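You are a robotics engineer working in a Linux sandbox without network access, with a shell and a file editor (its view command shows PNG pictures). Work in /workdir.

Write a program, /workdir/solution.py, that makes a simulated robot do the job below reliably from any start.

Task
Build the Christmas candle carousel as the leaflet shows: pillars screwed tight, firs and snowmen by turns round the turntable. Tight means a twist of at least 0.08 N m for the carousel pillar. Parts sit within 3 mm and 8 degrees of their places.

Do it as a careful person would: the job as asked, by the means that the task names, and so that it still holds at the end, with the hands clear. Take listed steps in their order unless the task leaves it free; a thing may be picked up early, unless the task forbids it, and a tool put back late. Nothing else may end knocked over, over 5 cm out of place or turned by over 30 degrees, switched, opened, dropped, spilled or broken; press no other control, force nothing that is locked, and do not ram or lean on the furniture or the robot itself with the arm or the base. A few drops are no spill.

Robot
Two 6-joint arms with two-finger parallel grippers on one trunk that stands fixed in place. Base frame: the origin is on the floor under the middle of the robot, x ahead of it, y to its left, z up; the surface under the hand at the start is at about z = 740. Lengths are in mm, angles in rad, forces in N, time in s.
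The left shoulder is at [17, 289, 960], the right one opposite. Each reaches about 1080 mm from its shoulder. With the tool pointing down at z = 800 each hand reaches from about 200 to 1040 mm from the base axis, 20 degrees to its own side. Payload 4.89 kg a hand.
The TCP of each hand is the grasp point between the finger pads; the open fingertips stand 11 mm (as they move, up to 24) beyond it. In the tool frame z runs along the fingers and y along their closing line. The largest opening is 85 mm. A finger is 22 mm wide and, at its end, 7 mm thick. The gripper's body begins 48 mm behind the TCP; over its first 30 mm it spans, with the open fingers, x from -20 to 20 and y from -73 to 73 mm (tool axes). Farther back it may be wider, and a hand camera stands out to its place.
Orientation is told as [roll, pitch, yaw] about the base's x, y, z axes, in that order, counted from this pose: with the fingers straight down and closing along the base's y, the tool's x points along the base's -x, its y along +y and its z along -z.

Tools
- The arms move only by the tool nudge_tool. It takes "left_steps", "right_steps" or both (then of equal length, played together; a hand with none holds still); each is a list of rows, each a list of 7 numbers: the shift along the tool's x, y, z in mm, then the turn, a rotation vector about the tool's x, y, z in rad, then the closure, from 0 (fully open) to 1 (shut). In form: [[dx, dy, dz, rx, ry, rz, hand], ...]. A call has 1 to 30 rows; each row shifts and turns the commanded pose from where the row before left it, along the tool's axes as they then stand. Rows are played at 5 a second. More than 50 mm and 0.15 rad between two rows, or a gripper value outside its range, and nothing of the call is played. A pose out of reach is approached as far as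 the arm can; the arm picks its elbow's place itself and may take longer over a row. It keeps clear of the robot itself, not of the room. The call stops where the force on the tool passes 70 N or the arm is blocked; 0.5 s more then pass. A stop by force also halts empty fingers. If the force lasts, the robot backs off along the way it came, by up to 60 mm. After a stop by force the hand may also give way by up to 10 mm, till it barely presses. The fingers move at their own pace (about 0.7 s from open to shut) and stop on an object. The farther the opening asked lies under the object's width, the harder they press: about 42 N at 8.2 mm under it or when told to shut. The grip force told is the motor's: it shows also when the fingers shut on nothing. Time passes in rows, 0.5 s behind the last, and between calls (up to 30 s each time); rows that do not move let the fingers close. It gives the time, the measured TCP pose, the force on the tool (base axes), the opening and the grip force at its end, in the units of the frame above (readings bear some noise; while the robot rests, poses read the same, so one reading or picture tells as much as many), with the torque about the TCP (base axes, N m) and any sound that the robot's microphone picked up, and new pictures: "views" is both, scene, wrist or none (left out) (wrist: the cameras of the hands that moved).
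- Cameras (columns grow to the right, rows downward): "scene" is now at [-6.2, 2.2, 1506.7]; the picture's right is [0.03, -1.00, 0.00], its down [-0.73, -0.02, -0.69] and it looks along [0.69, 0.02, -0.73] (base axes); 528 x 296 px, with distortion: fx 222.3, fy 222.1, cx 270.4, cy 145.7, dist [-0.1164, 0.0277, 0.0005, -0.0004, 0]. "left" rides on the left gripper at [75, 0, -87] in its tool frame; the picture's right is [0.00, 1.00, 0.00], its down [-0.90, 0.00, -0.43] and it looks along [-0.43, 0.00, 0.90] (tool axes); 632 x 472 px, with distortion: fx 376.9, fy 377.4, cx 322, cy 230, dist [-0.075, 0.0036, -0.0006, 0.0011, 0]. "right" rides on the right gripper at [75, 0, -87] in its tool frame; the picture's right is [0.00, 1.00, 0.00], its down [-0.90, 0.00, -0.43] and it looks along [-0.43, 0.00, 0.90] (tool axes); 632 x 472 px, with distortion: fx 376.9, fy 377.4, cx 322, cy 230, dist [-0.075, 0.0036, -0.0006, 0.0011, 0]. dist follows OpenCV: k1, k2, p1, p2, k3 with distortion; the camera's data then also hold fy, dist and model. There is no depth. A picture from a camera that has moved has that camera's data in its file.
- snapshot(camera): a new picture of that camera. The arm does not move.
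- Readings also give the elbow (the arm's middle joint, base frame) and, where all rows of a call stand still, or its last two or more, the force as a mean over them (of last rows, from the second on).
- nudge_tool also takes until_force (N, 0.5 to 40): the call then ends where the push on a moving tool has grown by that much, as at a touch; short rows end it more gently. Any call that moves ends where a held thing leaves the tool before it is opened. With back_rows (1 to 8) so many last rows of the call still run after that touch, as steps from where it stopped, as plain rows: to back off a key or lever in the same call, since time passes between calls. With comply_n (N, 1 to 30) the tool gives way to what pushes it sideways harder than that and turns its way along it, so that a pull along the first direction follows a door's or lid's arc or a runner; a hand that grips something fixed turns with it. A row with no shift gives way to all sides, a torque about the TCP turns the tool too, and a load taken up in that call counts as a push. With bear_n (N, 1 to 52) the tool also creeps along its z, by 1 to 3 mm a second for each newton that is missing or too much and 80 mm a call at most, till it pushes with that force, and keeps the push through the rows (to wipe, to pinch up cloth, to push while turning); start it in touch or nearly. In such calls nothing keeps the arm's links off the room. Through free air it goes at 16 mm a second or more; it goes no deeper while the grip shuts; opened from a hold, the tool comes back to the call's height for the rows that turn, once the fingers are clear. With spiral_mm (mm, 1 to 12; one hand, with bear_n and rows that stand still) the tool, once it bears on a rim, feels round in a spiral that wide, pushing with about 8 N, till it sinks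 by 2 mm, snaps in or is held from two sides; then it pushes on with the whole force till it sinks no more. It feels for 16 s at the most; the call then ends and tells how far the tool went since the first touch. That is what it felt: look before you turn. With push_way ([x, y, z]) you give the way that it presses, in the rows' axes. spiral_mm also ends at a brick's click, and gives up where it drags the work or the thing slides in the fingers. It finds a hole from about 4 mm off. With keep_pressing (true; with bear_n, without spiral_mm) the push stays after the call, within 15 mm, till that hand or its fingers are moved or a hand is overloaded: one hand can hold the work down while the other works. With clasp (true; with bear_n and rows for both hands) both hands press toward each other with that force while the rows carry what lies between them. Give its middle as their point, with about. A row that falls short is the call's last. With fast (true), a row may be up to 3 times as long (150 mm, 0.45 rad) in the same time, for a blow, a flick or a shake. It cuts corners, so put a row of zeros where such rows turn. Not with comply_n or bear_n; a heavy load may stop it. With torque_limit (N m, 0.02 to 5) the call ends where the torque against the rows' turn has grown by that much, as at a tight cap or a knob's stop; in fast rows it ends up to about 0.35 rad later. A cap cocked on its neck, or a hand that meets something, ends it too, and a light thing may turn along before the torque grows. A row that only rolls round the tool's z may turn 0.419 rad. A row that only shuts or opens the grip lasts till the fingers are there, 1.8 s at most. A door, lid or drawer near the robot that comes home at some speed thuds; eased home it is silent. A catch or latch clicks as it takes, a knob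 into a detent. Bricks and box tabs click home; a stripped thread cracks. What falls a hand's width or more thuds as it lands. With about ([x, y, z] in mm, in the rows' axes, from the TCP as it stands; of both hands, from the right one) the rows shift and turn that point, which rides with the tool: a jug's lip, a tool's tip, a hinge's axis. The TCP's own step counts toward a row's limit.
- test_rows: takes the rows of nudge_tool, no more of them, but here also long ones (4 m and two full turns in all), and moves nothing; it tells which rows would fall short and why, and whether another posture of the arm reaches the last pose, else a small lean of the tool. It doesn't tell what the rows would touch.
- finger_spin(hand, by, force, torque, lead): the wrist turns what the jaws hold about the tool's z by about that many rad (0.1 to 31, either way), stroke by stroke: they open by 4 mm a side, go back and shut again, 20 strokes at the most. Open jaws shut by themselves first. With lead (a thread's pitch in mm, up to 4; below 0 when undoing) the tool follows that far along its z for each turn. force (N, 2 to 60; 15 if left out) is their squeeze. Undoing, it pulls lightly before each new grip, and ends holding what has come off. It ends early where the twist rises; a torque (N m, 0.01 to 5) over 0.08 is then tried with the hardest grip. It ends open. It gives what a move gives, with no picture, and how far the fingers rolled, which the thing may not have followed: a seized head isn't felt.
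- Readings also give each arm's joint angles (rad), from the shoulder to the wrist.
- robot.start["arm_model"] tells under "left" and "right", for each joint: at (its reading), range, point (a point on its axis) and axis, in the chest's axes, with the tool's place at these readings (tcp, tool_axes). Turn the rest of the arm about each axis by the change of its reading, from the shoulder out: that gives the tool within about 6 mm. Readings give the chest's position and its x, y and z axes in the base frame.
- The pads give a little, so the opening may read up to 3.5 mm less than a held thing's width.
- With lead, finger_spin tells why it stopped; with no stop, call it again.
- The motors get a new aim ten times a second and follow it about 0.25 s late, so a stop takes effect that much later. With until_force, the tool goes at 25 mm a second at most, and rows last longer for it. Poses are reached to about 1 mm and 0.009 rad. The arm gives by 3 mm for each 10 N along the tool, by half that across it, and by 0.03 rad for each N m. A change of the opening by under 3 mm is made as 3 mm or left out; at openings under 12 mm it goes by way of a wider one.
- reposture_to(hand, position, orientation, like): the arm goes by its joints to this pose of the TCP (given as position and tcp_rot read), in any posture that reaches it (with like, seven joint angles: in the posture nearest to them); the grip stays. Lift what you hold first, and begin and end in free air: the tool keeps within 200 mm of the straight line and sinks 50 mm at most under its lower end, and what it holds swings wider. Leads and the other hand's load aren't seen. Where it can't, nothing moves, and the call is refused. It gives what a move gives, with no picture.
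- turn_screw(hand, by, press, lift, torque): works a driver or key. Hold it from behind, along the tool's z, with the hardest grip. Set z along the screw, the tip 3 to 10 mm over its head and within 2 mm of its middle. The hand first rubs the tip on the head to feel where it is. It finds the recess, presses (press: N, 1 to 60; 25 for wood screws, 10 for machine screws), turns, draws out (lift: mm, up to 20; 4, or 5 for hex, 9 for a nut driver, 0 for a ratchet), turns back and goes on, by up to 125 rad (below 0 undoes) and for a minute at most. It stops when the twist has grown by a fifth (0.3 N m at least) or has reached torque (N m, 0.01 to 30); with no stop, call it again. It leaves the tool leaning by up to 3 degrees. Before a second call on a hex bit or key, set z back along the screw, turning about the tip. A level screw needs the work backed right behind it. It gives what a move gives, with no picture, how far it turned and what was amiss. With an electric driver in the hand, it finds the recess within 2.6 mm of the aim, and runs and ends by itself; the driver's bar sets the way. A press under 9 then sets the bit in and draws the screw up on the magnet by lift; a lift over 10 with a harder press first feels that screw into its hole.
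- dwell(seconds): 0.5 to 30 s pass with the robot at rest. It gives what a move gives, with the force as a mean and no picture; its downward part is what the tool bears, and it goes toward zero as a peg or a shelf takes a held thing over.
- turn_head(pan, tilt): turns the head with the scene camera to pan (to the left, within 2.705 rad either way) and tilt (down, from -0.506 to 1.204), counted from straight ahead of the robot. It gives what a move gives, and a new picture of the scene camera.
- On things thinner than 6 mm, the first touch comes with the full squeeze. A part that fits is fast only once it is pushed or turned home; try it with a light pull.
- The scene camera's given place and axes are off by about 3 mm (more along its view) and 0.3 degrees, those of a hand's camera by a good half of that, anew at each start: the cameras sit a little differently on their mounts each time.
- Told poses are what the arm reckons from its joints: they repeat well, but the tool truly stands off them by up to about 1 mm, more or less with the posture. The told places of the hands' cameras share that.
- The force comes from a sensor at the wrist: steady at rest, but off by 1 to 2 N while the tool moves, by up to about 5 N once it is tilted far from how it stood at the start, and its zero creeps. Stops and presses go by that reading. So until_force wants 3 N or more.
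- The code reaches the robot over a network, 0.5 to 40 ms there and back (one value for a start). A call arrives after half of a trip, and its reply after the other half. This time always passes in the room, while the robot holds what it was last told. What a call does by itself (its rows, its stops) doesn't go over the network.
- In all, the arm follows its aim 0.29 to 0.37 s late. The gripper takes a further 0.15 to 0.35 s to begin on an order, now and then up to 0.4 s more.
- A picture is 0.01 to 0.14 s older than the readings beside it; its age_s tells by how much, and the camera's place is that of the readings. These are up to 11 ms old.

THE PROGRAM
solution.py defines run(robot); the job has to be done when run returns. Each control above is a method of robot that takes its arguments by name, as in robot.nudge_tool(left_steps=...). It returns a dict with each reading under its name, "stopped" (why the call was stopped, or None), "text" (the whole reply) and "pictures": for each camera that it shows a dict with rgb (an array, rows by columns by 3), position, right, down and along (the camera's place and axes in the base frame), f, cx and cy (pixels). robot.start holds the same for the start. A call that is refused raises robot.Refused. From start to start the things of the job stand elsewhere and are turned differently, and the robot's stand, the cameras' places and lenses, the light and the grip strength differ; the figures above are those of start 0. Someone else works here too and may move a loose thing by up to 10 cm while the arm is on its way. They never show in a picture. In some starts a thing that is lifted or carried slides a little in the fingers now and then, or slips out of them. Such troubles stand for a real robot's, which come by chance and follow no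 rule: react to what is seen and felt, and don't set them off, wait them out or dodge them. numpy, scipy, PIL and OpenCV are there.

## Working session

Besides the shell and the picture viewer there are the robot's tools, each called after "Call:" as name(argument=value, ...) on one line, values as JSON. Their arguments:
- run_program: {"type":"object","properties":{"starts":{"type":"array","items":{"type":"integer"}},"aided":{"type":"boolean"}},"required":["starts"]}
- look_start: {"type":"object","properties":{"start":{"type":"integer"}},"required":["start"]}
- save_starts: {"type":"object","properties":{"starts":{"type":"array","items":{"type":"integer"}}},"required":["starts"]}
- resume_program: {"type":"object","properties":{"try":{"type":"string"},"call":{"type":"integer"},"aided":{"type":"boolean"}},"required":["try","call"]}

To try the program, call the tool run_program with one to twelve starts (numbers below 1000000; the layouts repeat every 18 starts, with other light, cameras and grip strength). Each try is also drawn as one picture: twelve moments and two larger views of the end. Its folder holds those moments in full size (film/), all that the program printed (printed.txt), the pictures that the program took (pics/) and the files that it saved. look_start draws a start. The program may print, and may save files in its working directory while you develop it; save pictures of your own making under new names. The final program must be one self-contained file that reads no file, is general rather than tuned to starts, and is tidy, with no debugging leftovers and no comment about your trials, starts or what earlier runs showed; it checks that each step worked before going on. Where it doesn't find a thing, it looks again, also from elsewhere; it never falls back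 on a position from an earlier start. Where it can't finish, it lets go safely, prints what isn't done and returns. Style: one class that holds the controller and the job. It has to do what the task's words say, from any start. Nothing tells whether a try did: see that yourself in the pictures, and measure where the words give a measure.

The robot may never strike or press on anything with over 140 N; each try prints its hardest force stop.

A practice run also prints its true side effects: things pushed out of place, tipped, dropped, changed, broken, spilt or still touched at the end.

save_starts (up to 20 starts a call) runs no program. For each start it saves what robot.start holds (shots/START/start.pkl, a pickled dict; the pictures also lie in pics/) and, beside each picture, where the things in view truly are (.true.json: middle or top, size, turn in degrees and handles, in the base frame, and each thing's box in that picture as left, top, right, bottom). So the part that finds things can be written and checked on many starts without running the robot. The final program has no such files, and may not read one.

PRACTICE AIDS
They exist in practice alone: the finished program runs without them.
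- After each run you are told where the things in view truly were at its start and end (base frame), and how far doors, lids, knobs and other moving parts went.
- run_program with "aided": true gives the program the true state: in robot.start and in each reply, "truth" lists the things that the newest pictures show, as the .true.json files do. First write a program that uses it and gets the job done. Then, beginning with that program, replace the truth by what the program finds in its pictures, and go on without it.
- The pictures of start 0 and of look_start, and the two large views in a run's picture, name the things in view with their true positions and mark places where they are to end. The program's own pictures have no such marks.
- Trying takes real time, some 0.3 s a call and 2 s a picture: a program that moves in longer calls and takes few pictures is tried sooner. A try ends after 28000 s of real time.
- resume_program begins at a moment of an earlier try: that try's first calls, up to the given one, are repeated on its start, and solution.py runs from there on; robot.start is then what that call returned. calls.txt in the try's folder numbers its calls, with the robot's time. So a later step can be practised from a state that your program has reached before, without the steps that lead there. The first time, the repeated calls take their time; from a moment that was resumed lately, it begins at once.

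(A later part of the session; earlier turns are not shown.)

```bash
            nearest, which = spatial.cKDTree(load[:, :3]).query(local, distance_upper_bound=70)
            apart = nearest - np.r_[load[:, 3], 0][which] - near[:, 3]
            gaps[index] = np.minimum(gaps[index], apart.min(1))
        local[..., 1] = abs(local[..., 1])
        for low, high in boxes:
            apart = length(local - np.clip(local, low, high)) - near[:, 3]
            gaps[index] = np.minimum(gaps[index], apart.min(1, initial=60))
    return gaps


def leg(hand, start, end, step, swing):
    """Poses from just after start to end, at most step and swing apart."""
    change = end - start
    count = int(max(1, np.ceil(length(change[:3]) / step), np.ceil(length(change[3:]) / swing)))
    return within_reach(hand, np.linspace(start, end, count + 1)[1:])


# ---- Pictures

def project(view, points):
    q = (points - view.p) @ view.R
    depth = np.maximum(q[..., 2], 1e-3)
    x, y = np.clip(q[..., 0] / depth, -1.6, 1.6), np.clip(q[..., 1] / depth, -1.2, 1.2)
    k1, k2, p1, p2, k3 = view.dist
    r = x * x + y * y
    m = 1 + r * (k1 + r * (k2 + r * k3))
    return np.stack([x * m + 2 * p1 * x * y + p2 * (r + 2 * x * x),
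                     y * m + p1 * (r + 2 * y * y) + 2 * p2 * x * y], -1) * view.f + view.c


def sample(image, uv):
    """The image's values at these pixels; zero outside it."""
    flat = uv.reshape(-1, 2).astype(np.float32)
    count = len(flat)
    flat = np.vstack([flat, np.zeros((256 - count % 256, 2), np.float32)]).reshape(-1, 256, 2)
    values = cv2.remap(image, flat, None, cv2.INTER_LINEAR).reshape(-1, *image.shape[2:])
    return values[:count].reshape(*uv.shape[:-1], *image.shape[2:])


def chroma(rgb):
    logs = np.log(cv2.GaussianBlur(rgb, (0, 0), 0.7) + 8)
    return logs[..., 0] - logs[..., 1], logs[..., 2] - logs[..., 1]


def colour_masks(rgb):
    u, v = chroma(rgb)
    light = rgb.mean(-1)
    warm = (u - v > 0.2) & (u > -0.1)
    red = (u > 0.62) & (v > -0.33)
    masks = {'table': (v - u > 0.27) & (v > 0.11) & (light > 22),
             'red': red,
             'green': (u < -0.3) & (v < 0.04),
             'white': (abs(u) < 0.15) & (v > -0.12) & (v - u < 0.24) & ~warm & (light > 90),
             'brown': warm & ~red & (u + v > -0.06),
             'wood': warm & (u + v < -0.1),
             'brass': warm & (u + v < -0.6)}
    return {name: mask.astype(np.float32) for name, mask in masks.items()}


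def make_view(picture, error, gains):
    """A picture with its camera and its colours sorted; they are balanced on the blue table top."""
    rgb = picture['rgb'].astype(np.float32)
    u, v = chroma(rgb)
    blue = (v - u > 0.27) & (v > 0.08) & (rgb[..., 2] > 50)
    if blue.sum() > 3000:
        gains = np.array([85, 110, 145], np.float32) / np.median(rgb[blue], axis=0)
    left, _, right = np.linalg.svd(np.array([picture['right'], picture['down'], picture['along']], float).T)
    view = Bag(told_p=np.array(picture['position'], float), told_R=left @ right, dist=np.array(picture['dist'], float),
               f=np.array([picture['f'], picture['fy']]), c=np.array([picture['cx'], picture['cy']]), gains=gains,
               rgb=rgb * gains, masks=colour_masks(rgb * gains), open=np.ones(rgb.shape[:2], np.float32))
    return remount(view, error)


def remount(view, error):
    view.p = view.told_p + view.told_R @ error[:3]
    view.R = view.told_R @ turn(error[3:])
    return view


def cover(view, shapes):
    """Mask of the pixels behind convex shapes, each given by its points."""
    mask = np.zeros(view.rgb.shape[:2], np.uint8)
    for points in shapes:
        cv2.fillConvexPoly(mask, cv2.convexHull(np.round(project(view, points) * 16).astype(np.int32)), 1, shift=4)
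    return mask


def hide_fingers(view, position, axes, opening):
    finger = corners(hand_boxes(opening)[:4])
    hidden = cover(view, position + np.vstack([finger, finger * [1, -1, 1]]) @ axes.T)
    view.open = 1 - cv2.dilate(hidden, np.ones((11, 11), np.uint8)).astype(np.float32)
    for mask in view.masks.values():
        mask *= view.open


def showing(view, part):
    """The shares of the part's marks that show its colours and that show bare table; None where it is out of view."""
    looks = [(colour, project(view, placed(part, circle((inner + outer) / 2, 12) + height * UP)))
             for colour, height, inner, outer in PARTS[part.kind].looks if colour != 'table']
    seen = sum(sample(view.open, uv).sum() for _, uv in looks)
    if seen < 8 * len(looks):
        return None
    return Bag(own=sum(sample(view.masks[colour], uv).sum() for colour, uv in looks) / seen,
               table=sum(sample(view.masks['table'], uv).sum() for _, uv in looks) / seen)


# ---- Finding parts on a map of the table

def table_grid(low, high):
    x, y = np.meshgrid(np.arange(low[0], high[0], CELL), np.arange(low[1], high[1], CELL), indexing='ij')
    return np.stack([x, y, np.full_like(x, TABLE)], -1)


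def ring(inner, outer):
    steps = np.arange(-int(outer / CELL), int(outer / CELL) + 1) * CELL
    radius = np.hypot(steps[:, None], steps)
    return ((radius >= inner) & (radius <= outer)).astype(np.uint8)


def smear(image, kernel):
    return cv2.filter2D(image, -1, (kernel / kernel.sum()).astype(np.float32), borderType=cv2.BORDER_CONSTANT)


def bare_table(views, grid):
    return np.max([sample(cv2.erode(view.masks['table'], np.ones((2, 2))), project(view, grid)) for view in views], axis=0)


def agreement(views, points, colour):
    """How well the views agree that these points have this colour, from -1 (table shows there) to 1."""
    votes, seen = 0, 0.2
    for view in views:
        uv = project(view, points)
        votes = votes + sample(view.masks[colour] - view.masks['table'], uv)
        seen = seen + sample(view.open, uv)
    return (votes / seen).astype(np.float32)


def likeness(kind, views, grid, bare):
    """For each cell, how much it looks like the foot of such a part, and at which yaw."""
    if kind == 'bridge':
        brown, steps = agreement(views, grid + 11 * UP, 'brown'), np.arange(-38, 39) * CELL
        yaws, scores = np.arange(0, np.pi, np.pi / 48), []
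        for yaw in yaws:
            along = abs(steps[:, None] * np.cos(yaw) + steps * np.sin(yaw))
            across = abs(steps * np.cos(yaw) - steps[:, None] * np.sin(yaw))
            inside = smear(brown, (along < 80) & (across < 10))
            outside = smear(bare, (along < 92) & (across < 22) & ((along > 86) | (across > 16)))
            scores.append(0.7 * np.minimum(inside, outside + 0.15) + 0.15 * (inside + outside))
        return np.max(scores, axis=0), yaws[np.argmax(scores, axis=0)]
    scores = [smear(bare + 0.15 if colour == 'table' else agreement(views, grid + height * UP, colour), ring(inner, outer))
              for colour, height, inner, outer in PARTS[kind].looks]
    return cv2.GaussianBlur(0.7 * np.min(scores, axis=0) + 0.3 * np.mean(scores, axis=0), (0, 0), 0.7), np.zeros(bare.shape)


def footprint(grid, part, margin):
    balls = balls_of(part)
    apart, which = spatial.cKDTree(balls[:, :2]).query(grid[..., :2], distance_upper_bound=margin + 14)
    return apart - np.r_[balls[:, 3], 0][which] < margin


def stacked_balls(grid, cells, heights):
    """Balls that stand for something unknown over these cells."""
    inner = cv2.erode(cells.astype(np.uint8), ring(0, 7.5))
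    rims = cv2.findContours(inner, cv2.RETR_EXTERNAL, cv2.CHAIN_APPROX_NONE)[0]
    return np.array([[*grid[i, j, :2], TABLE + h, 11] for rim in rims for j, i in rim[::6, 0] for h in heights]).reshape(-1, 4)


# ---- Fitting parts to their edges

def outline(view, part):
    """The part's own points that lie on its outline in this view, and the outline's normals there."""
    stack = placed(part, RINGS[part.kind])
    mask = cover(view, [stack[i:i + 2, ::2].reshape(-1, 3) for i in range(len(stack) - 1)])
    contours = cv2.findContours(mask, cv2.RETR_EXTERNAL, cv2.CHAIN_APPROX_NONE)[0]
    if not contours:
        return np.zeros((0, 3)), np.zeros((0, 2))
    marks = np.vstack(contours)[::2, 0]
    slope = np.gradient(cv2.GaussianBlur(mask.astype(np.float32), (0, 0), 1.8))
    normals = -unit(np.stack([slope[1], slope[0]], -1)[marks[:, 1], marks[:, 0]])
    uv = project(view, stack.reshape(-1, 3))
    gaps, near = spatial.cKDTree(uv).query(marks, 24)
    outward = np.where(gaps < 3, dot(uv[near] - marks[:, None], normals[:, None]) - 0.1 * gaps, -9)
    keep = (outward.max(1) > -1.5) & (sample(view.open, marks + 3 * normals) > 0.5)
    return RINGS[part.kind].reshape(-1, 3)[near[np.arange(len(marks)), outward.argmax(1)]][keep], normals[keep]


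def best_peaks(steps, strength, weight):
    """For each line, the place and the weighted strength of its best peak."""
    middle = strength[:, 1:-1]
    worth = (strength * weight)[:, 1:-1] * (middle >= strength[:, :-2]) * (middle > strength[:, 2:])
    k, i = worth.argmax(1) + 1, np.arange(len(strength))
    a, b, c = strength[i, k - 1], strength[i, k], strength[i, k + 1]
    return steps[k] + 0.25 * np.clip(0.5 * (a - c) / (a - 2 * b + c - 1e-9), -1, 1), worth.max(1, initial=0)


def colour_edges(view, uv, normals, colour, reach):
    """Where, along each normal, the colour ends; and whether it does."""
    steps = np.arange(-reach - 3, reach + 3.01, 0.25)
    lines = uv[:, None] + steps[:, None] * normals[:, None]
    strength = length(ndimage.gaussian_filter1d(sample(view.rgb, lines), 2.5, axis=1, order=1))
    inside, shown = sample(view.masks[colour], lines), sample(view.open, lines)
    weight = inside[:, :-24] * (1 - (0.7 if colour == 'brown' else 1) * inside[:, 24:]) * shown[:, 24:]
    offset, worth = best_peaks(steps[12:-12], strength[:, 12:-12], weight)
    return uv + offset[:, None] * normals, worth > 1


def robust_solve(misfit, amounts, reach):
    """Least squares that heeds outliers little; the amounts count in standard deviations."""
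    def cost(x):
        r = misfit(x) / (0.25 * reach)
        return np.r_[0.5 * np.sign(r) * np.sqrt(np.log1p(r * r)), x]
    return optimize.least_squares(cost, amounts, method='lm').x


def fit_outline(views, part, freedom, reaches=(10, 5, 2.5), pivot=None):
    """The part as it fits its outline in the views. Each row of freedom is a move (shift, turn) that it may have made."""
    pivot, freedom = part.foot if pivot is None else pivot, np.array(freedom, float)
    amounts = np.zeros(len(freedom))
    for reach in reaches:
        guess, marks, total = shifted(part, amounts @ freedom, pivot), [], 10
        for view in views:
            points, normals = outline(view, guess)
            edges, found = colour_edges(view, project(view, placed(guess, points)), normals, PARTS[part.kind].colour, reach)
            marks.append((view, points[found], normals[found], edges[found]))
            total += len(points)

        def misfit(x):
            trial = shifted(part, x @ freedom, pivot)
            return np.concatenate([dot(project(v, placed(trial, p)) - e, n) for v, p, n, e in marks])

        amounts = robust_solve(misfit, amounts, reach)
    result = shifted(part, amounts @ freedom, pivot)
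    result.support = (abs(misfit(amounts)) < 1.3).sum() / total
    return result


def cup_rims(state):
    return state[:3] + 31 * UP + CUP * heading(state[3] + np.pi / 4 + np.arange(4) * np.pi / 2)[:, None] + circle(12.15, 40)


def rim_edges(view, rims, reach):
    """Where the brass of the cups' rims ends, near where they should be."""
    uv = project(view, rims)
    along = np.roll(uv, -1, 1) - np.roll(uv, 1, 1)
    normals = unit(np.stack([along[..., 1], -along[..., 0]], -1))
    normals = (normals * np.sign(dot(normals, uv - uv.mean(1, keepdims=True)))[..., None]).reshape(-1, 2)
    steps = np.arange(-reach, reach + 0.01, 0.25)
    lines = uv.reshape(-1, 1, 2) + steps[:, None] * normals[:, None]
    fall = -ndimage.gaussian_filter1d(sample(view.rgb[..., 1] - view.rgb[..., 2], lines), 3, axis=1, order=1)
    brass = sample(cv2.dilate(view.masks['brass'], np.ones((3, 3))), lines - 2 * normals[:, None])
    offset, worth = best_peaks(steps, fall, brass * sample(view.open, lines + 2 * normals[:, None]))
    return uv.reshape(-1, 2) + offset[:, None] * normals, normals, worth > 2


def fit_cups(views, base, error, spread, reaches=(10, 5, 3, 2)):
    """The base as it fits its cups' rims. spread: how far its x, y, z, yaw and, if given, the camera's mount may be off."""
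    start, amounts = np.r_[base.foot[:2], TABLE, yaw_of(base), error], np.zeros(len(spread))

    def state(x):
        return start + np.r_[x * spread, np.zeros(10 - len(x))]

    def misfit(x):
        rims = cup_rims(state(x)).reshape(-1, 3)
        return np.concatenate([dot(project(remount(v, state(x)[4:]), rims) - e, n)[ok] for v, (e, n, ok) in zip(views, marks)])

    for reach in reaches:
        marks = [rim_edges(remount(view, state(amounts)[4:]), cup_rims(state(amounts)), reach) for view in views]
        amounts = robust_solve(misfit, amounts, reach)
    found = state(amounts)
    return Bag(kind='base', foot=found[:3], axes=turn(found[3] * UP), error=found[4:],
               support=(abs(misfit(amounts)) < 0.8).sum() / (160 * len(views)))


def fit_sockets(view, turntable, shift, swing):
    """The turntable as it fits the bright rims of its sockets, within shift and swing of where it should be."""
    light = np.log(view.rgb.mean(-1) + 10)
    bands = np.array([circle(radius, 32) for radius in (10.3, 12.2, 14.1)])

    def ridge(moves):
        yaws = yaw_of(turntable) + moves[:, 2:] + np.arange(4) * np.pi / 2
        centres = turntable.foot + 12 * UP + (moves * [1, 1, 0])[:, None] + SOCKET * heading(yaws)
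        uv = project(view, centres[:, :, None, None] + bands)
        inner, rim, outer = np.moveaxis(sample(light, uv), 2, 0)
        wood = sample(view.masks['wood'], uv[:, :, 1])
        return ((np.clip(rim - inner, -0.15, 0.15) + np.clip(rim - outer, -0.15, 0.15)) * wood).mean((1, 2))

    steps = np.arange(-shift, shift + 0.1)
    moves = np.array(list(product(steps, steps, np.arange(-swing, swing + 0.01, 0.025))))
    best = moves[ridge(moves).argmax()]
    for size in (0.4, 0.15, 0.05):
        moves = best + np.array(list(product(range(-2, 3), repeat=3))) * [size, size, size / SOCKET]
        best = moves[ridge(moves).argmax()]
    result = shifted(turntable, np.r_[best[:2], 0, 0, 0, best[2]], turntable.foot)
    result.support = ridge(best[None])[0]
    return result
E
cat > dev/b_class.py <<'E'


class CarouselBuilder:
    """Drives both arms through the steps of the leaflet."""

    def __init__(self, robot):
        self.robot = robot
        self.readings = robot.start
        self.opening = {hand: WIDEST for hand in SIDE}
        self.mount = {camera: np.zeros(6) for camera in ('scene', *SIDE)}
        self.gains = {camera: np.ones(3, np.float32) for camera in self.mount}
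        self.front = None
        self.base = None
        self.loose = []
        self.mounted = []
        self.clutter = np.zeros((0, 4))
        self.room = None
        self.held = None

    # ---- Moving the arms

    def tool(self, hand):
        axes = Rotation.from_euler('xyz', self.readings[hand + '_tcp_rot']).as_matrix() * [-1, 1, -1]
        return np.array(self.readings[hand + '_position'], float), axes

    def pose(self, hand):
        position, axes = self.tool(hand)
        return unwound(hand, [*position, np.arctan2(-axes[0, 1], axes[1, 1]), np.arctan2(-axes[2, 0], -axes[2, 2])])[0]

    def play(self, hand, steps, **options):
        """Plays steps (shift and turn in the tool's axes) and tells whether all of them ran."""
        closure = float(np.clip((WIDEST - self.opening[hand]) / 85.8, 0, 1))
        rows = [[*map(float, step), closure] for step in steps]
        for first in range(0, len(rows), 30):
            self.readings = self.robot.nudge_tool(**{hand + '_steps': rows[first:first + 30]}, **options)
            self.check_grip()
            if self.readings['stopped']:
                return False
        return True

    def steps_through(self, hand, poses):
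        position, axes = self.tool(hand)
        steps = []
        for pose in poses:
            after = hand_axes(pose[3], pose[4])
            steps.append(np.r_[(pose[:3] - position) @ axes, turn_of(axes.T @ after)])
            position, axes = pose[:3], after
        return steps

    def follow(self, hand, stations, step=42, **options):
        """Goes in straight legs from station to station, with a short rest at each."""
        start, poses = self.pose(hand), []
        for station in stations:
            if length(station - start) > 1e-3:
                poses += list(leg(hand, start, station, step, 0.135))
                poses.append(poses[-1])
                start = station
        return self.play(hand, self.steps_through(hand, poses), **options)

    def set_opening(self, hand, opening):
        if opening != self.opening[hand]:
            self.opening[hand] = opening
            self.play(hand, [np.zeros(6)])

    def obstacles(self, without=None):
        parts = [part for part in (self.base, *self.loose, *self.mounted) if part is not None and part is not without]
        return np.vstack([self.clutter, *map(balls_of, parts)])

    def route(self, hand, start, goal, opening, load):
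        """The stations of the best way up, across and down again, or None."""
        balls, lowest = self.obstacles(), max(start[2], goal[2])
        detours = [None] + [end[:3] + offset for end in (goal, start) for offset in circle(130, 8)]
        ways = []
        for height, detour in product(lowest + np.array([0, 20, 45, 75, 110, 150, 200, 260]), detours):
            stations = [start, raised(start, height - start[2]), raised(goal, height - goal[2]), goal]
            if detour is not None:
                stations.insert(2, np.r_[detour[:2], height, (start[3:] + goal[3:]) / 2])
            effort = length(np.diff(stations, axis=0)[:, :3]).sum() + (0 if detour is None else 80)
            if load is None and length(goal[:2] - start[:2]) > 60:
                effort += 2.5 * max(TABLE + 240 - height, 0)
            if height < TABLE + 480 or height == lowest:
                ways.append((effort, stations))
        best, least = None, np.inf
        for effort, stations in sorted(ways, key=lambda way: way[0]):
            if effort >= least:
                break
            legs = [leg(hand, a, b, 9, 0.08) for a, b in zip(stations, stations[1:])]
            poses = np.vstack(legs)
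            away = np.minimum(length(poses[:, :3] - start[:3]), length(poses[:, :3] - goal[:3]))
            gaps = clearance(hand, poses, opening, balls, load)
            across = gaps[len(legs[0]) - 1:len(poses) - len(legs[-1])]
            effort += 15 * max(28 - across.min(), 0)
            if np.all(gaps > np.minimum(0.15 * away - 2, 4)) and across.min() > 3 and effort < least:
                best, least = stations, effort
        return best

    def travel(self, hand, goal):
        """Brings the hand to the pose, clear of all that is known, with the other arm out of the way."""
        other = 'left' if hand == 'right' else 'right'
        if self.pose(other)[1] * SIDE[other] < 470:
            self.park(other)
        self.move_clear(hand, goal)

    def move_clear(self, hand, goal):
        goal = within_reach(hand, unwound(hand, goal))[0]
        load = balls_of(self.held) if self.holds(hand) else None
        opening = self.readings[hand + '_width']
        stations = self.route(hand, self.pose(hand), goal, opening, load)
        if stations is None:
            raise Setback('there is no free way for the %s hand' % hand)
        if not self.follow(hand, stations[1:], 42 if load is None else 30) or length(self.pose(hand)[:3] - goal[:3]) > 6:
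            raise Setback('the %s hand was stopped on its way' % hand)

    def park(self, hand):
        self.move_clear(hand, [480, 500 * SIDE[hand], TABLE + 340, 0, 0])

    def settle(self, hand, point, in_tool):
        """Brings a point of the tool frame over a point of the room; the last bit by the wrist, whose steps are finest."""
        for attempt in range(5):
            position, axes = self.tool(hand)
            error = (point - position - axes @ in_tool) * [1, 1, 0]
            if length(error) < 0.22 + 0.04 * attempt:
                return
            if length(error) > 0.9:
                self.play(hand, [np.r_[error @ axes, 0, 0, 0], np.zeros(6)])
            else:
                lever, error = in_tool + 242 * UP, error @ axes
                spin = np.cross(lever, error) / dot(lever, lever)
                along = lever * dot(lever, error) / dot(lever, lever)
                self.play(hand, [np.r_[np.cross(spin, 242 * UP) + along, spin], np.zeros(6)])

    def lift(self, hand, height, step=15, **options):
        """Moves straight up, or down for a negative height; tells whether it got all the way."""
        count = int(np.ceil(abs(height) / step))
        return self.play(hand, [np.r_[height / count * self.tool(hand)[1][2], 0, 0, 0]] * count, **options)

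    # ---- Looking

    def look(self, camera):
        view = make_view(self.robot.snapshot(camera=camera)['pictures'][camera], self.mount[camera], self.gains[camera])
        view.camera, self.gains[camera] = camera, view.gains
        if camera in SIDE:
            hide_fingers(view, *self.tool(camera), self.readings[camera + '_width'])
        return view

    def look_from(self, hand, target, distance, yaw, tilt):
        """Looks at the target from the free pose that is nearest to this yaw and tilt."""
        yaws, tilts = np.array(list(product(np.arange(-np.pi, np.pi, 0.2), (0, 0.15, 0.3, 0.45, 0.6)))).T
        poses = hand_poses(target, CAMERA + distance * CLEAR_SIGHT, yaws, tilts)
        gaps = clearance(hand, poses, WIDEST, self.obstacles())
        cost = abs(wrap(yaws - yaw)) + 2 * abs(tilts - tilt) + 0.2 * np.maximum(30 - gaps, 0)
        if gaps[cost.argmin()] < 12:
            return []
        self.travel(hand, poses[cost.argmin()])
        return [self.look(hand)]

    def find_table(self):
        grid = table_grid((250, -200), (900, 200))
        for tilt in (None, 0.95, 0.7):
            if tilt:
                self.readings = self.robot.turn_head(pan=0.0, tilt=tilt)
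            rows = np.flatnonzero(bare_table([self.look('scene')], grid).mean(1) > 0.5)
            if len(rows) > 20:
                self.front = grid[rows[0], 0, 0]
                return
        raise Setback('the table is not in sight')

    def overview(self, shift):
        """Pictures of the whole table from high above, by both hands."""
        views = []
        for hand, side in SIDE.items():
            self.set_opening(hand, WIDEST)
            for x, y, z, yaw, tilt in ((90, 330, 340, 0, -0.1), (300, 370, 320, -0.25, 0), (330, 110, 310, -0.25, 0),
                                       (90, 90, 340, 0, -0.1)):
                self.travel(hand, [self.front + x + shift, side * (y + shift), TABLE + z, side * yaw, tilt])
                views.append(self.look(hand))
        return views

    def take_stock(self, views):
        """Finds the base, the loose parts and all else that stands on the table; tells which parts are missing."""
        grid = table_grid((self.front - 20, -660), (self.front + 720, 660))
        bare = bare_table(views, grid)
        seen = np.max([sample(view.open, project(view, grid)) for view in views], axis=0) > 0.5
        labels = ndimage.label(bare > 0.5)[0]
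        top = np.zeros(bare.shape, np.uint8)
        cv2.fillConvexPoly(top, cv2.convexHull(cv2.findNonZero(np.uint8(labels == np.bincount(labels[labels > 0]).argmax()))), 1)
        top = cv2.erode(top, ring(0, 8), borderValue=0) > 0
        vacant, tall, found, missing = top.copy(), None, [], []
        for kind, spec in PARTS.items():
            if kind == 'turntable':
                unknown = np.uint8(vacant & seen & (bare < 0.5))
                tall = cv2.dilate(cv2.morphologyEx(unknown, cv2.MORPH_OPEN, ring(0, 58)), ring(0, 28)) & unknown
                vacant &= cv2.dilate(tall, ring(0, 5)) == 0
            wanted = spec.count - sum(part.kind == kind for part in self.mounted)
            score, yaws = likeness(kind, views, grid, bare) if wanted else (None, None)
            for _ in range(wanted):
                cell = np.unravel_index(np.where(vacant, score, -1).argmax(), score.shape)
                if score[cell] < (0.35 if kind == 'base' else 0.55):
                    missing.append(kind)
                    continue
                found.append(Bag(kind=kind, foot=grid[cell].copy(), axes=turn(yaws[cell] * UP)))
                vacant &= ~footprint(grid, found[-1], 9)
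        if 'base' in missing:
            return missing
        low = cv2.morphologyEx(np.uint8(vacant & seen & (bare < 0.5)), cv2.MORPH_OPEN, ring(0, 14))
        self.clutter = np.vstack([stacked_balls(grid, tall, np.arange(10, 235, 18)), stacked_balls(grid, low, [9])])
        self.room = grid[cv2.erode(np.uint8(vacant & (bare > 0.5)), ring(0, 45), borderValue=0) > 0]
        self.loose = found[1:]
        self.move_base(self.orient_base(views, found[0]))
        return missing

    def orient_base(self, views, base):
        """The base with the yaw of its studs' line, found from its cups and from what stands on the studs."""
        moves = np.array(list(product(range(-8, 9, 2), range(-8, 9, 2), np.arange(0, np.pi / 2, 0.03))))
        rims = np.array([cup_rims(np.r_[base.foot + [x, y, 0], yaw])[:, ::4] for x, y, yaw in moves])
        rims -= 0.1 * (rims - rims.mean(2, keepdims=True))
        x, y, yaw = moves[agreement(views, rims, 'brass').mean((1, 2)).argmax()]
        foot = base.foot + [x, y, 0]
        studs = foot + STUD * heading(yaw + np.arange(4) * np.pi / 2)[:, None] + np.multiply.outer([21, 24, 27], UP)
        marks = agreement(views, studs, 'wood').sum(1)
        yaw += np.pi / 2 * (marks[1] + marks[3] > marks[0] + marks[2])
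        if self.base is not None:
            yaw = yaw_of(self.base) + wrap(yaw - yaw_of(self.base), np.pi)
        return Bag(kind='base', foot=foot, axes=turn(yaw * UP))

    def move_base(self, seen):
        """Notes where the base now is, and with it all that is mounted on it."""
        swing = seen.axes @ self.base.axes.T if self.base else np.eye(3)
        self.base = self.base or Bag(kind='base')
        self.base.foot, self.base.axes = seen.foot, seen.axes
        for part in self.mounted:
            part.axes = swing @ part.axes
            part.foot = placed(part.place.host, part.place.offset)

    def calibrate(self, hand):
        """Finds how the hand's camera sits on its mount, from three looks at the base's cups."""
        views, facing = [], -0.45 * SIDE[hand]
        for yaw, tilt in ((1.1 * SIDE[hand], 0), (0, 0.6), (-1.1 * SIDE[hand], 0)):
            views += self.look_from(hand, self.base.foot + 31 * UP, 300, facing + yaw, tilt)
        seen = fit_cups(views, self.base, self.mount[hand], [10, 10, 0.25, 0.1, 1.5, 1.5, 2.5, 0.003, 0.003, 0.003])
        if len(views) < 3 or seen.support < 0.5:
            raise Setback('the base is not where it was seen')
        self.mount[hand] = seen.error
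        self.move_base(seen)
        return views

    def survey(self):
        """Looks over the table till all parts are found, each time from other places."""
        views = []
        for shift in (0, 60, -50):
            views += self.overview(shift)
            missing = self.take_stock(views)
            for hand in ('right', 'left'):
                if 'base' not in missing and not self.mount[hand].any():
                    views += self.calibrate(hand)
                    missing = self.take_stock([remount(view, self.mount[view.camera]) for view in views])
            if not missing:
                return
        raise Setback('not found: ' + ', '.join(missing))

    def sight_base(self, view):
        seen = fit_cups([view], self.base, self.mount[view.camera], [4, 4, 0.3, 0.03])
        if seen.support < 0.1:
            return False
        self.move_base(seen)
        return True

    def sight(self, view, part):
        """Corrects a standing part's place from a close look; tells whether it is there."""
        freedom = np.diag([8, 8, 0, 0, 0, 0.1])[[0, 1, 5] if part.kind == 'bridge' else [0, 1]]
        seen = fit_outline([view], part, freedom, (18, 10, 5, 2.5))
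        if seen.support < 0.3:
            return False
        if part.kind == 'turntable':
            seen = fit_sockets(view, seen, 3, np.pi / 4)
        part.foot, part.axes = seen.foot, seen.axes
        return True

    # ---- Choosing grips

    def grip_options(self, hand, part, tilt, offset, opening, heights, straight):
        """Poses in which the hand has the part by its grip, from all sides, and what each is worth."""
        spec = PARTS[part.kind]
        yaws = yaw_of(part) + np.array([0, np.pi]) if part.kind == 'bridge' else np.arange(0, 2 * np.pi, np.pi / 24)
        point = part.foot + spec.grip * UP - offset * heading(yaws)
        poses = unwound(hand, hand_poses(point, spec.reach * UP, yaws, tilt))
        balls, gaps = self.obstacles(part), np.full(len(poses), 12.0)
        for height in heights:
            alive = gaps > 1.5
            higher = raised(poses[alive], height)
            room = clearance(hand, higher if height <= straight else within_reach(hand, higher), opening, balls)
            gaps[alive] = np.minimum(gaps[alive], room)
        arm = arm_shape(hand, raised(poses, straight))
        worth = gaps - 0.08 * np.maximum(arm.span - 770, 0) - 0.7 * abs(poses[:, 3] - arm.azimuth)
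        return poses, np.where(gaps > 1.5, worth, -np.inf)

    def plan(self, part, goal, drop):
        """The best way to take the part and to lower it by drop onto the goal with the same grip, or None."""
        spec, best = PARTS[part.kind], None
        for hand, (rank, tilt), offset in product(SIDE, enumerate(spec.tilts), (30, -30) if part.kind == 'bridge' else (0,)):
            bonus = -0.5 * rank - 0.1 * length(self.pose(hand)[:2] - part.foot[:2]) / 100
            if best and best.worth > 24 + bonus:
                continue
            takes, take_worth = self.grip_options(hand, part, tilt, offset, spec.width + 13, (0, 15, 35, 60, 90), 15)
            if take_worth.max() == -np.inf:
                continue
            heights = (0, drop / 2, drop + 5, drop + 25, drop + 50, drop + 80)
            puts, put_worth = self.grip_options(hand, goal, tilt, offset, spec.width + 9, heights, drop + 5)
            worth = take_worth.max() + put_worth.max() + bonus
            if worth > (best.worth if best else -np.inf):
                best = Bag(hand=hand, tilt=tilt, offset=offset, worth=worth,
                           take=takes[take_worth.argmax()], put=puts[put_worth.argmax()])
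        return best

    def plan_sweep(self, part, wanted):
        """The hand, the tilt and the range of yaws in which the part is best turned about its own axis."""
        spec, balls, best = PARTS[part.kind], self.obstacles(part), None
        for hand, tilt in product(SIDE, spec.tilts):
            point = part.foot + spec.grip * UP
            yaws = arm_shape(hand, hand_poses(point, np.zeros(3), 0, 0)).azimuth + np.arange(-2.8, 2.81, 0.1)
            poses = hand_poses(point, spec.reach * UP, yaws, tilt)
            free = (clearance(hand, poses, spec.width + 11, balls) > 5) & (arm_shape(hand, raised(poses, 12)).span < 803)
            for run in ndimage.find_objects(ndimage.label(free)[0]):
                low, high = yaws[run].min(), yaws[run].max()
                worth = min(high - low, wanted) - 2 * tilt - 0.001 * length(self.pose(hand)[:2] - point[:2])
                if high - low > 0.5 and (best is None or worth > best.worth):
                    spare = max(high - low - wanted, 0) / 2
                    best = Bag(hand=hand, tilt=tilt, low=low + spare, high=high - spare, worth=worth)
        if best is None:
            raise Setback('no hand can turn the ' + part.kind)
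        return best

    # ---- Taking and carrying

    def holds(self, hand):
        return self.held is not None and self.held.hand == hand

    def check_grip(self):
        if self.held and self.readings[self.held.hand + '_width'] < 0.65 * PARTS[self.held.kind].width:
            kind, self.held = self.held.kind, None
            raise Setback('the %s slipped out' % kind)

    def carried(self):
        """The held part, in the room's frame."""
        position, axes = self.tool(self.held.hand)
        return Bag(kind=self.held.kind, foot=position + axes @ self.held.foot, axes=axes @ self.held.axes)

    def note_carried(self, hand, part):
        position, axes = self.tool(hand)
        self.held = Bag(kind=part.kind, hand=hand, foot=(part.foot - position) @ axes, axes=axes.T @ part.axes)

    def grip_pose(self, part, yaw, tilt, offset=0):
        spec = PARTS[part.kind]
        if part.kind == 'bridge':
            yaw += wrap(yaw_of(part) - yaw, np.pi)
        return hand_poses(part.foot + spec.grip * UP - offset * heading(yaw), spec.reach * UP, yaw, tilt)[0]

    def close_in(self, hand, part, yaw, tilt, offset=0):
        """Looks at the part from just above, then brings the open fingers round it."""
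        spec = PARTS[part.kind]
        above = max(RINGS[part.kind][-1, 0, 2] + 16, 70) - spec.grip + 26 - spec.reach
        self.set_opening(hand, spec.width + 13)
        self.travel(hand, raised(self.grip_pose(part, yaw, tilt, offset), above))
        if not self.sight(self.look(hand), part):
            raise Setback('the %s is not where it was seen' % part.kind)
        pose = self.grip_pose(part, yaw, tilt, offset)
        self.follow(hand, [raised(pose, above)])
        if not self.follow(hand, [pose], 5, until_force=9):
            self.lift(hand, 30)
            raise Setback('the fingers met something at the ' + part.kind)
        self.settle(hand, pose[:3], np.zeros(3))

    def squeeze(self, hand, part):
        self.set_opening(hand, 0)
        if abs(self.readings[hand + '_width'] - PARTS[part.kind].width) > 2.5:
            self.set_opening(hand, PARTS[part.kind].width + 13)
            raise Setback('the fingers did not close on the ' + part.kind)

    def take(self, part, plan):
        self.close_in(plan.hand, part, plan.take[3], plan.tilt, plan.offset)
        self.squeeze(plan.hand, part)
        self.loose = [other for other in self.loose if other is not part]
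        self.note_carried(plan.hand, part)
        self.held.foot[1] = 0
        self.follow(plan.hand, [raised(self.pose(plan.hand), 15), raised(self.pose(plan.hand), 35)], 15)
        self.sight_carried(self.look(plan.hand))

    def sight_carried(self, view):
        """Corrects how the held part sits in the fingers."""
        part, (position, axes) = self.carried(), self.tool(self.held.hand)
        side, none = axes[:, 1], np.zeros(3)
        ahead = np.cross(side, UP)
        freedom = [np.r_[1.5 * ahead, none], np.r_[0.5 * side, none], np.r_[none, 0.004 * side], np.r_[none, 0.005 * ahead]]
        seen = fit_outline([view], part, freedom, (6, 4, 2.5), position + PARTS[part.kind].reach * axes[:, 2])
        if part.kind == 'turntable':
            seen.foot = fit_sockets(view, seen, 2, 0.1).foot
        if seen.support > 0.15:
            self.note_carried(self.held.hand, seen)

    def carrying_pose(self, foot, yaw):
        """The pose that holds the held part upright with its foot there."""
        up = self.held.axes[:, 2]
        return hand_poses(foot, self.held.foot, yaw, np.arctan2(-up[0], -up[2]))[0]

    def let_go(self):
        """Opens the fingers, draws the hand up and gives the part as it was left."""
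        part, hand = self.carried(), self.held.hand
        self.held = None
        self.set_opening(hand, PARTS[part.kind].width + 9)
        self.withdraw(hand, part)
        return part

    def withdraw(self, hand, part):
        spec = PARTS[part.kind]
        self.follow(hand, [raised(self.pose(hand), RINGS[part.kind][-1, 0, 2] - spec.grip + 42 - spec.reach)], 15)

    def set_down(self, spot, yaw):
        hand = self.held.hand
        self.travel(hand, self.carrying_pose(spot + 25 * UP, yaw))
        self.sight_carried(self.look(hand))
        self.follow(hand, [self.carrying_pose(spot + 8 * UP, yaw)], 10, until_force=5)
        self.lift(hand, -14, 1.5, until_force=4)
        part = self.let_go()
        part.foot[2], part.axes = TABLE, turn(yaw_of(part) * UP)
        self.loose.append(part)

    def stage(self, part, goal, drop):
        """Stands the part on a free spot from which some grip leads on to the goal."""
        spots = self.room[length(self.room - (self.base.foot - [150, 0, 0])).argsort()]
        balls = self.obstacles(part)
        for _ in range(12):
            if not len(spots):
                break
            between = Bag(kind=part.kind, foot=spots[0], axes=part.axes)
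            spots = spots[length(spots - spots[0]) > 50]
            own = balls_of(between)
            if (spatial.distance.cdist(own[:, :2], balls[:, :2]) - own[:, 3:] - balls[:, 3]).min() < 22:
                continue
            plan = self.plan(between, goal, drop) and self.plan(part, between, 5)
            if plan:
                self.take(part, plan)
                self.set_down(between.foot, plan.put[3])
                return
        raise Setback('no grip leads the %s to its place' % part.kind)

    # ---- Mounting

    def seat_of(self, kind, place):
        return Bag(kind=kind, foot=placed(place.host, place.offset), axes=self.base.axes)

    def aim(self, place, yaw, height, miss=(0, 0, 0)):
        """The foot's point at this height over the table and over its place, and the yaw to hold it at."""
        point = np.r_[placed(place.host, place.offset)[:2], self.base.foot[2] + height] + miss
        if self.held.kind == 'bridge':
            yaw = self.pose(self.held.hand)[3] + wrap(yaw_of(self.base) - yaw_of(self.carried()), np.pi)
        return point, yaw

    def sight_place(self, place):
        view = self.look(self.held.hand)
        if not self.sight_base(view):
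            raise Setback('the base is not where it was seen')
        if place.host.kind == 'turntable':
            self.sight_turntable(view, place.host, 0.35)
        self.sight_carried(view)

    def sight_turntable(self, view, turntable, swing):
        seen = fit_sockets(view, turntable, 1, swing)
        if seen.support < 0.03:
            raise Setback("the turntable's sockets are not to be seen")
        turntable.foot, turntable.axes = seen.foot, seen.axes
        for part in self.mounted:
            if part.place.host is turntable:
                part.foot = placed(turntable, part.place.offset)

    def sink(self, hand, spec):
        """Lowers the held part till it bears on something; gives its foot's height over the table."""
        def height():
            return self.carried().foot[2] - self.base.foot[2]

        stages = [(spec.entry - 3, 0.8), (171, 4), (163, 0.8)] if self.held.kind == 'bridge' else []
        for end, step in stages + [(spec.seat - 3, 1 if height() - spec.seat < 25 else 1.5)]:
            if height() > end + 0.5 and not self.lift(hand, end - height(), step, until_force=4):
                break
        return height()

    def insert(self, place, yaw):
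        """Lowers the held part into its place; where it catches, lifts it a little and tries beside that spot."""
        hand, spec = self.held.hand, PARTS[self.held.kind]
        self.travel(hand, self.carrying_pose(placed(place.host, place.offset) + (spec.entry - spec.seat + 20) * UP, yaw))
        misses = [np.zeros(3)] * 2 + [*circle(0.9, 4), *circle(1.7, 8)]
        for attempt, miss in enumerate(misses):
            for _ in range(3 if attempt < 2 else 1):
                if attempt < 2:
                    self.sight_place(place)
                point, yaw = self.aim(place, yaw, spec.entry + 4, miss)
                correction = length((point - self.carried().foot)[:2])
                self.follow(hand, [self.carrying_pose(point, yaw)], 8)
                if correction < 2.5:
                    break
            self.settle(hand, point, self.held.foot)
            height = self.sink(hand, spec)
            if spec.seat + 2.5 < height < spec.entry - 2.5:
                self.lift(hand, spec.seat - 2 - height, 1, until_force=8)
                height = self.carried().foot[2] - self.base.foot[2]
            if height < spec.seat + 2.5:
                return
            self.lift(hand, spec.entry + 4 - height, 8)
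        raise Setback('the %s does not go into its place' % self.held.kind)

    def mount_part(self, kind, place):
        """Takes the loose part of this kind that is easiest to get and mounts it."""
        spec = PARTS[kind]
        goal, drop = self.seat_of(kind, place), spec.entry - spec.seat
        for _ in range(2):
            parts = sorted((part for part in self.loose if part.kind == kind), key=lambda part: length(part.foot - goal.foot))
            for part in parts:
                plan = self.plan(part, goal, drop)
                if plan:
                    self.take(part, plan)
                    self.insert(place, plan.put[3])
                    part = self.let_go()
                    part.place, part.foot, part.axes = place, placed(place.host, place.offset), turn(yaw_of(part) * UP)
                    self.mounted.append(part)
                    shown = showing(self.look(plan.hand), part)
                    return part
            self.stage(parts[0], goal, drop)
        raise Setback('no grip leads the %s to its place' % kind)

    def twist(self, sweep, spec, angle, pace, **options):
        """Turns the hand clockwise about the upright line through its grip; gives how far it went."""
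        before, count = self.pose(sweep.hand)[3], int(np.ceil(abs(angle) / pace))
        step = np.r_[0, 0, 0, np.array([np.sin(sweep.tilt), 0, np.cos(sweep.tilt)]) * angle / count]
        if sweep.tilt:
            options['about'] = [0, 0, spec.reach]
        whole = self.play(sweep.hand, [step] * count, **options)
        return before - self.pose(sweep.hand)[3], whole

    def torque(self, hand):
        self.readings = self.robot.dwell(seconds=0.5)
        return self.readings[hand + '_ft_torque'][2]

    def screw_tight(self, pillar):
        """Screws a pillar down its stud, stroke by stroke, till it takes a firm twist."""
        spec, sweep = PARTS['pillar'], self.plan_sweep(pillar, 5.4)
        hand, pace, turned = sweep.hand, 0.14 if sweep.tilt else 0.4, pillar.place.turned
        self.close_in(hand, pillar, sweep.high, sweep.tilt)
        while turned < THREAD + 8:
            self.squeeze(hand, pillar)
            quick = min(sweep.high - sweep.low, THREAD - 1.3 - turned)
            if quick > 0.05:
                went, whole = self.twist(sweep, spec, quick, pace, torque_limit=0.2)
                turned += went
            left = self.pose(hand)[3] - sweep.low
            twist = 0
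            if left > 0.3:
                self.lift(hand, -2.5, 1.5)
                went, whole = self.twist(sweep, spec, left, 0.07, torque_limit=0.17)
                turned += went
                twist = self.torque(hand)
            self.set_opening(hand, spec.width + 11)
            pillar.place.turned = turned
            pillar.place.offset[2] = spec.seat - min(turned, THREAD) / (2 * np.pi)
            pillar.foot[2] = TABLE + pillar.place.offset[2]
            if twist and twist - self.torque(hand) > TIGHT and turned > THREAD - 3:
                self.withdraw(hand, pillar)
                return
            self.twist(sweep, spec, self.pose(hand)[3] - sweep.high, pace)
            self.follow(hand, [self.grip_pose(pillar, sweep.high, sweep.tilt)])
        self.withdraw(hand, pillar)
        raise Setback('the pillar does not take hold on its stud')

    def find_base_again(self, hand):
        """Looks at the whole base from close by, after it may have turned."""
        self.set_opening(hand, WIDEST)
        views = self.look_from(hand, self.base.foot + 31 * UP, 310, -0.45 * SIDE[hand], 0.1)
        if views:
            self.move_base(self.orient_base(views, self.base))
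        if not views or not self.sight_base(views[0]):
            raise Setback('the base is not where it was seen')

    def loading_side(self, turntable):
        """The heading from the turntable's middle at which figures are best put into it."""
        figures = np.mean([part.foot for part in self.loose if part.kind in ('fir', 'snowman')], axis=0)
        options = []
        for hand, side in product(SIDE, yaw_of(self.base) + np.array([-1, 1]) * np.pi / 2):
            goal = Bag(kind='fir', foot=turntable.foot + SOCKET * heading(side) + 5 * UP, axes=np.eye(3))
            worth = self.grip_options(hand, goal, 0.4, 0, 33, (0, 12, 40, 80), 12)[1].max()
            options.append((worth + 3 * SIDE[hand] * np.sign(figures[1] - turntable.foot[1]), side))
        return max(options)[1]

    def present(self, turntable, place, side):
        """Turns the turntable by its rod till the socket lies on that side."""
        spec = PARTS['turntable']

        def owing():
            return wrap(yaw_of(turntable) + np.arctan2(place.offset[1], place.offset[0]) - side)

        for _ in range(5):
            if abs(owing()) < 0.15:
                return
            sweep = self.plan_sweep(turntable, abs(owing()) + 0.05)
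            start, end = (sweep.high, sweep.low) if owing() > 0 else (sweep.low, sweep.high)
            self.close_in(sweep.hand, turntable, start, sweep.tilt)
            self.squeeze(sweep.hand, turntable)
            went, _ = self.twist(sweep, spec, np.clip(owing(), -abs(end - start), abs(end - start)), 0.13)
            self.play(sweep.hand, [np.zeros(6)] * 2)
            self.set_opening(sweep.hand, spec.width + 11)
            self.withdraw(sweep.hand, turntable)
            turntable.axes = turn(-went * UP) @ turntable.axes
            self.sight_turntable(self.look(sweep.hand), turntable, 0.7)
        raise Setback('the turntable does not stay as it is turned')

    # ---- The job

    def persist(self, step, *arguments):
        """Does a step; after a setback it frees the hands, looks over the table and tries again."""
        for attempt in range(5):
            try:
                if attempt:
                    self.free_hands()
                    self.survey()
                return step(*arguments)
            except Setback as setback:
                print('Setback:', setback)
                trouble = setback
        raise trouble

    def free_hands(self):
        if self.held:
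            hand, part = self.held.hand, self.carried()
            spot = self.room[length(self.room - part.foot).argmin()]
            self.set_down(spot, self.pose(hand)[3])

    def place_on(self, host, offset, kind):
        return Bag(host=host, offset=offset + (PARTS[kind].seat - (0 if host is self.base else 21)) * UP, turned=0.0)

    def build(self):
        for hand in SIDE:
            self.park(hand)
        self.find_table()
        self.survey()
        base = self.base
        studs = sorted((STUD * heading(angle) for angle in (0.0, np.pi)), key=lambda offset: -placed(base, offset)[0])
        for stud in studs:
            pillar = self.persist(self.mount_part, 'pillar', self.place_on(base, stud, 'pillar'))
            self.persist(self.screw_tight, pillar)
            self.persist(self.find_base_again, max(SIDE, key=lambda hand: -abs(self.pose(hand)[1] - base.foot[1])))
        turntable = self.persist(self.mount_part, 'turntable', self.place_on(base, np.zeros(3), 'turntable'))
        side = self.loading_side(turntable)
        first = np.round((side - yaw_of(turntable)) / (np.pi / 2))
        for number, kind in enumerate(('snowman', 'fir') * 2):
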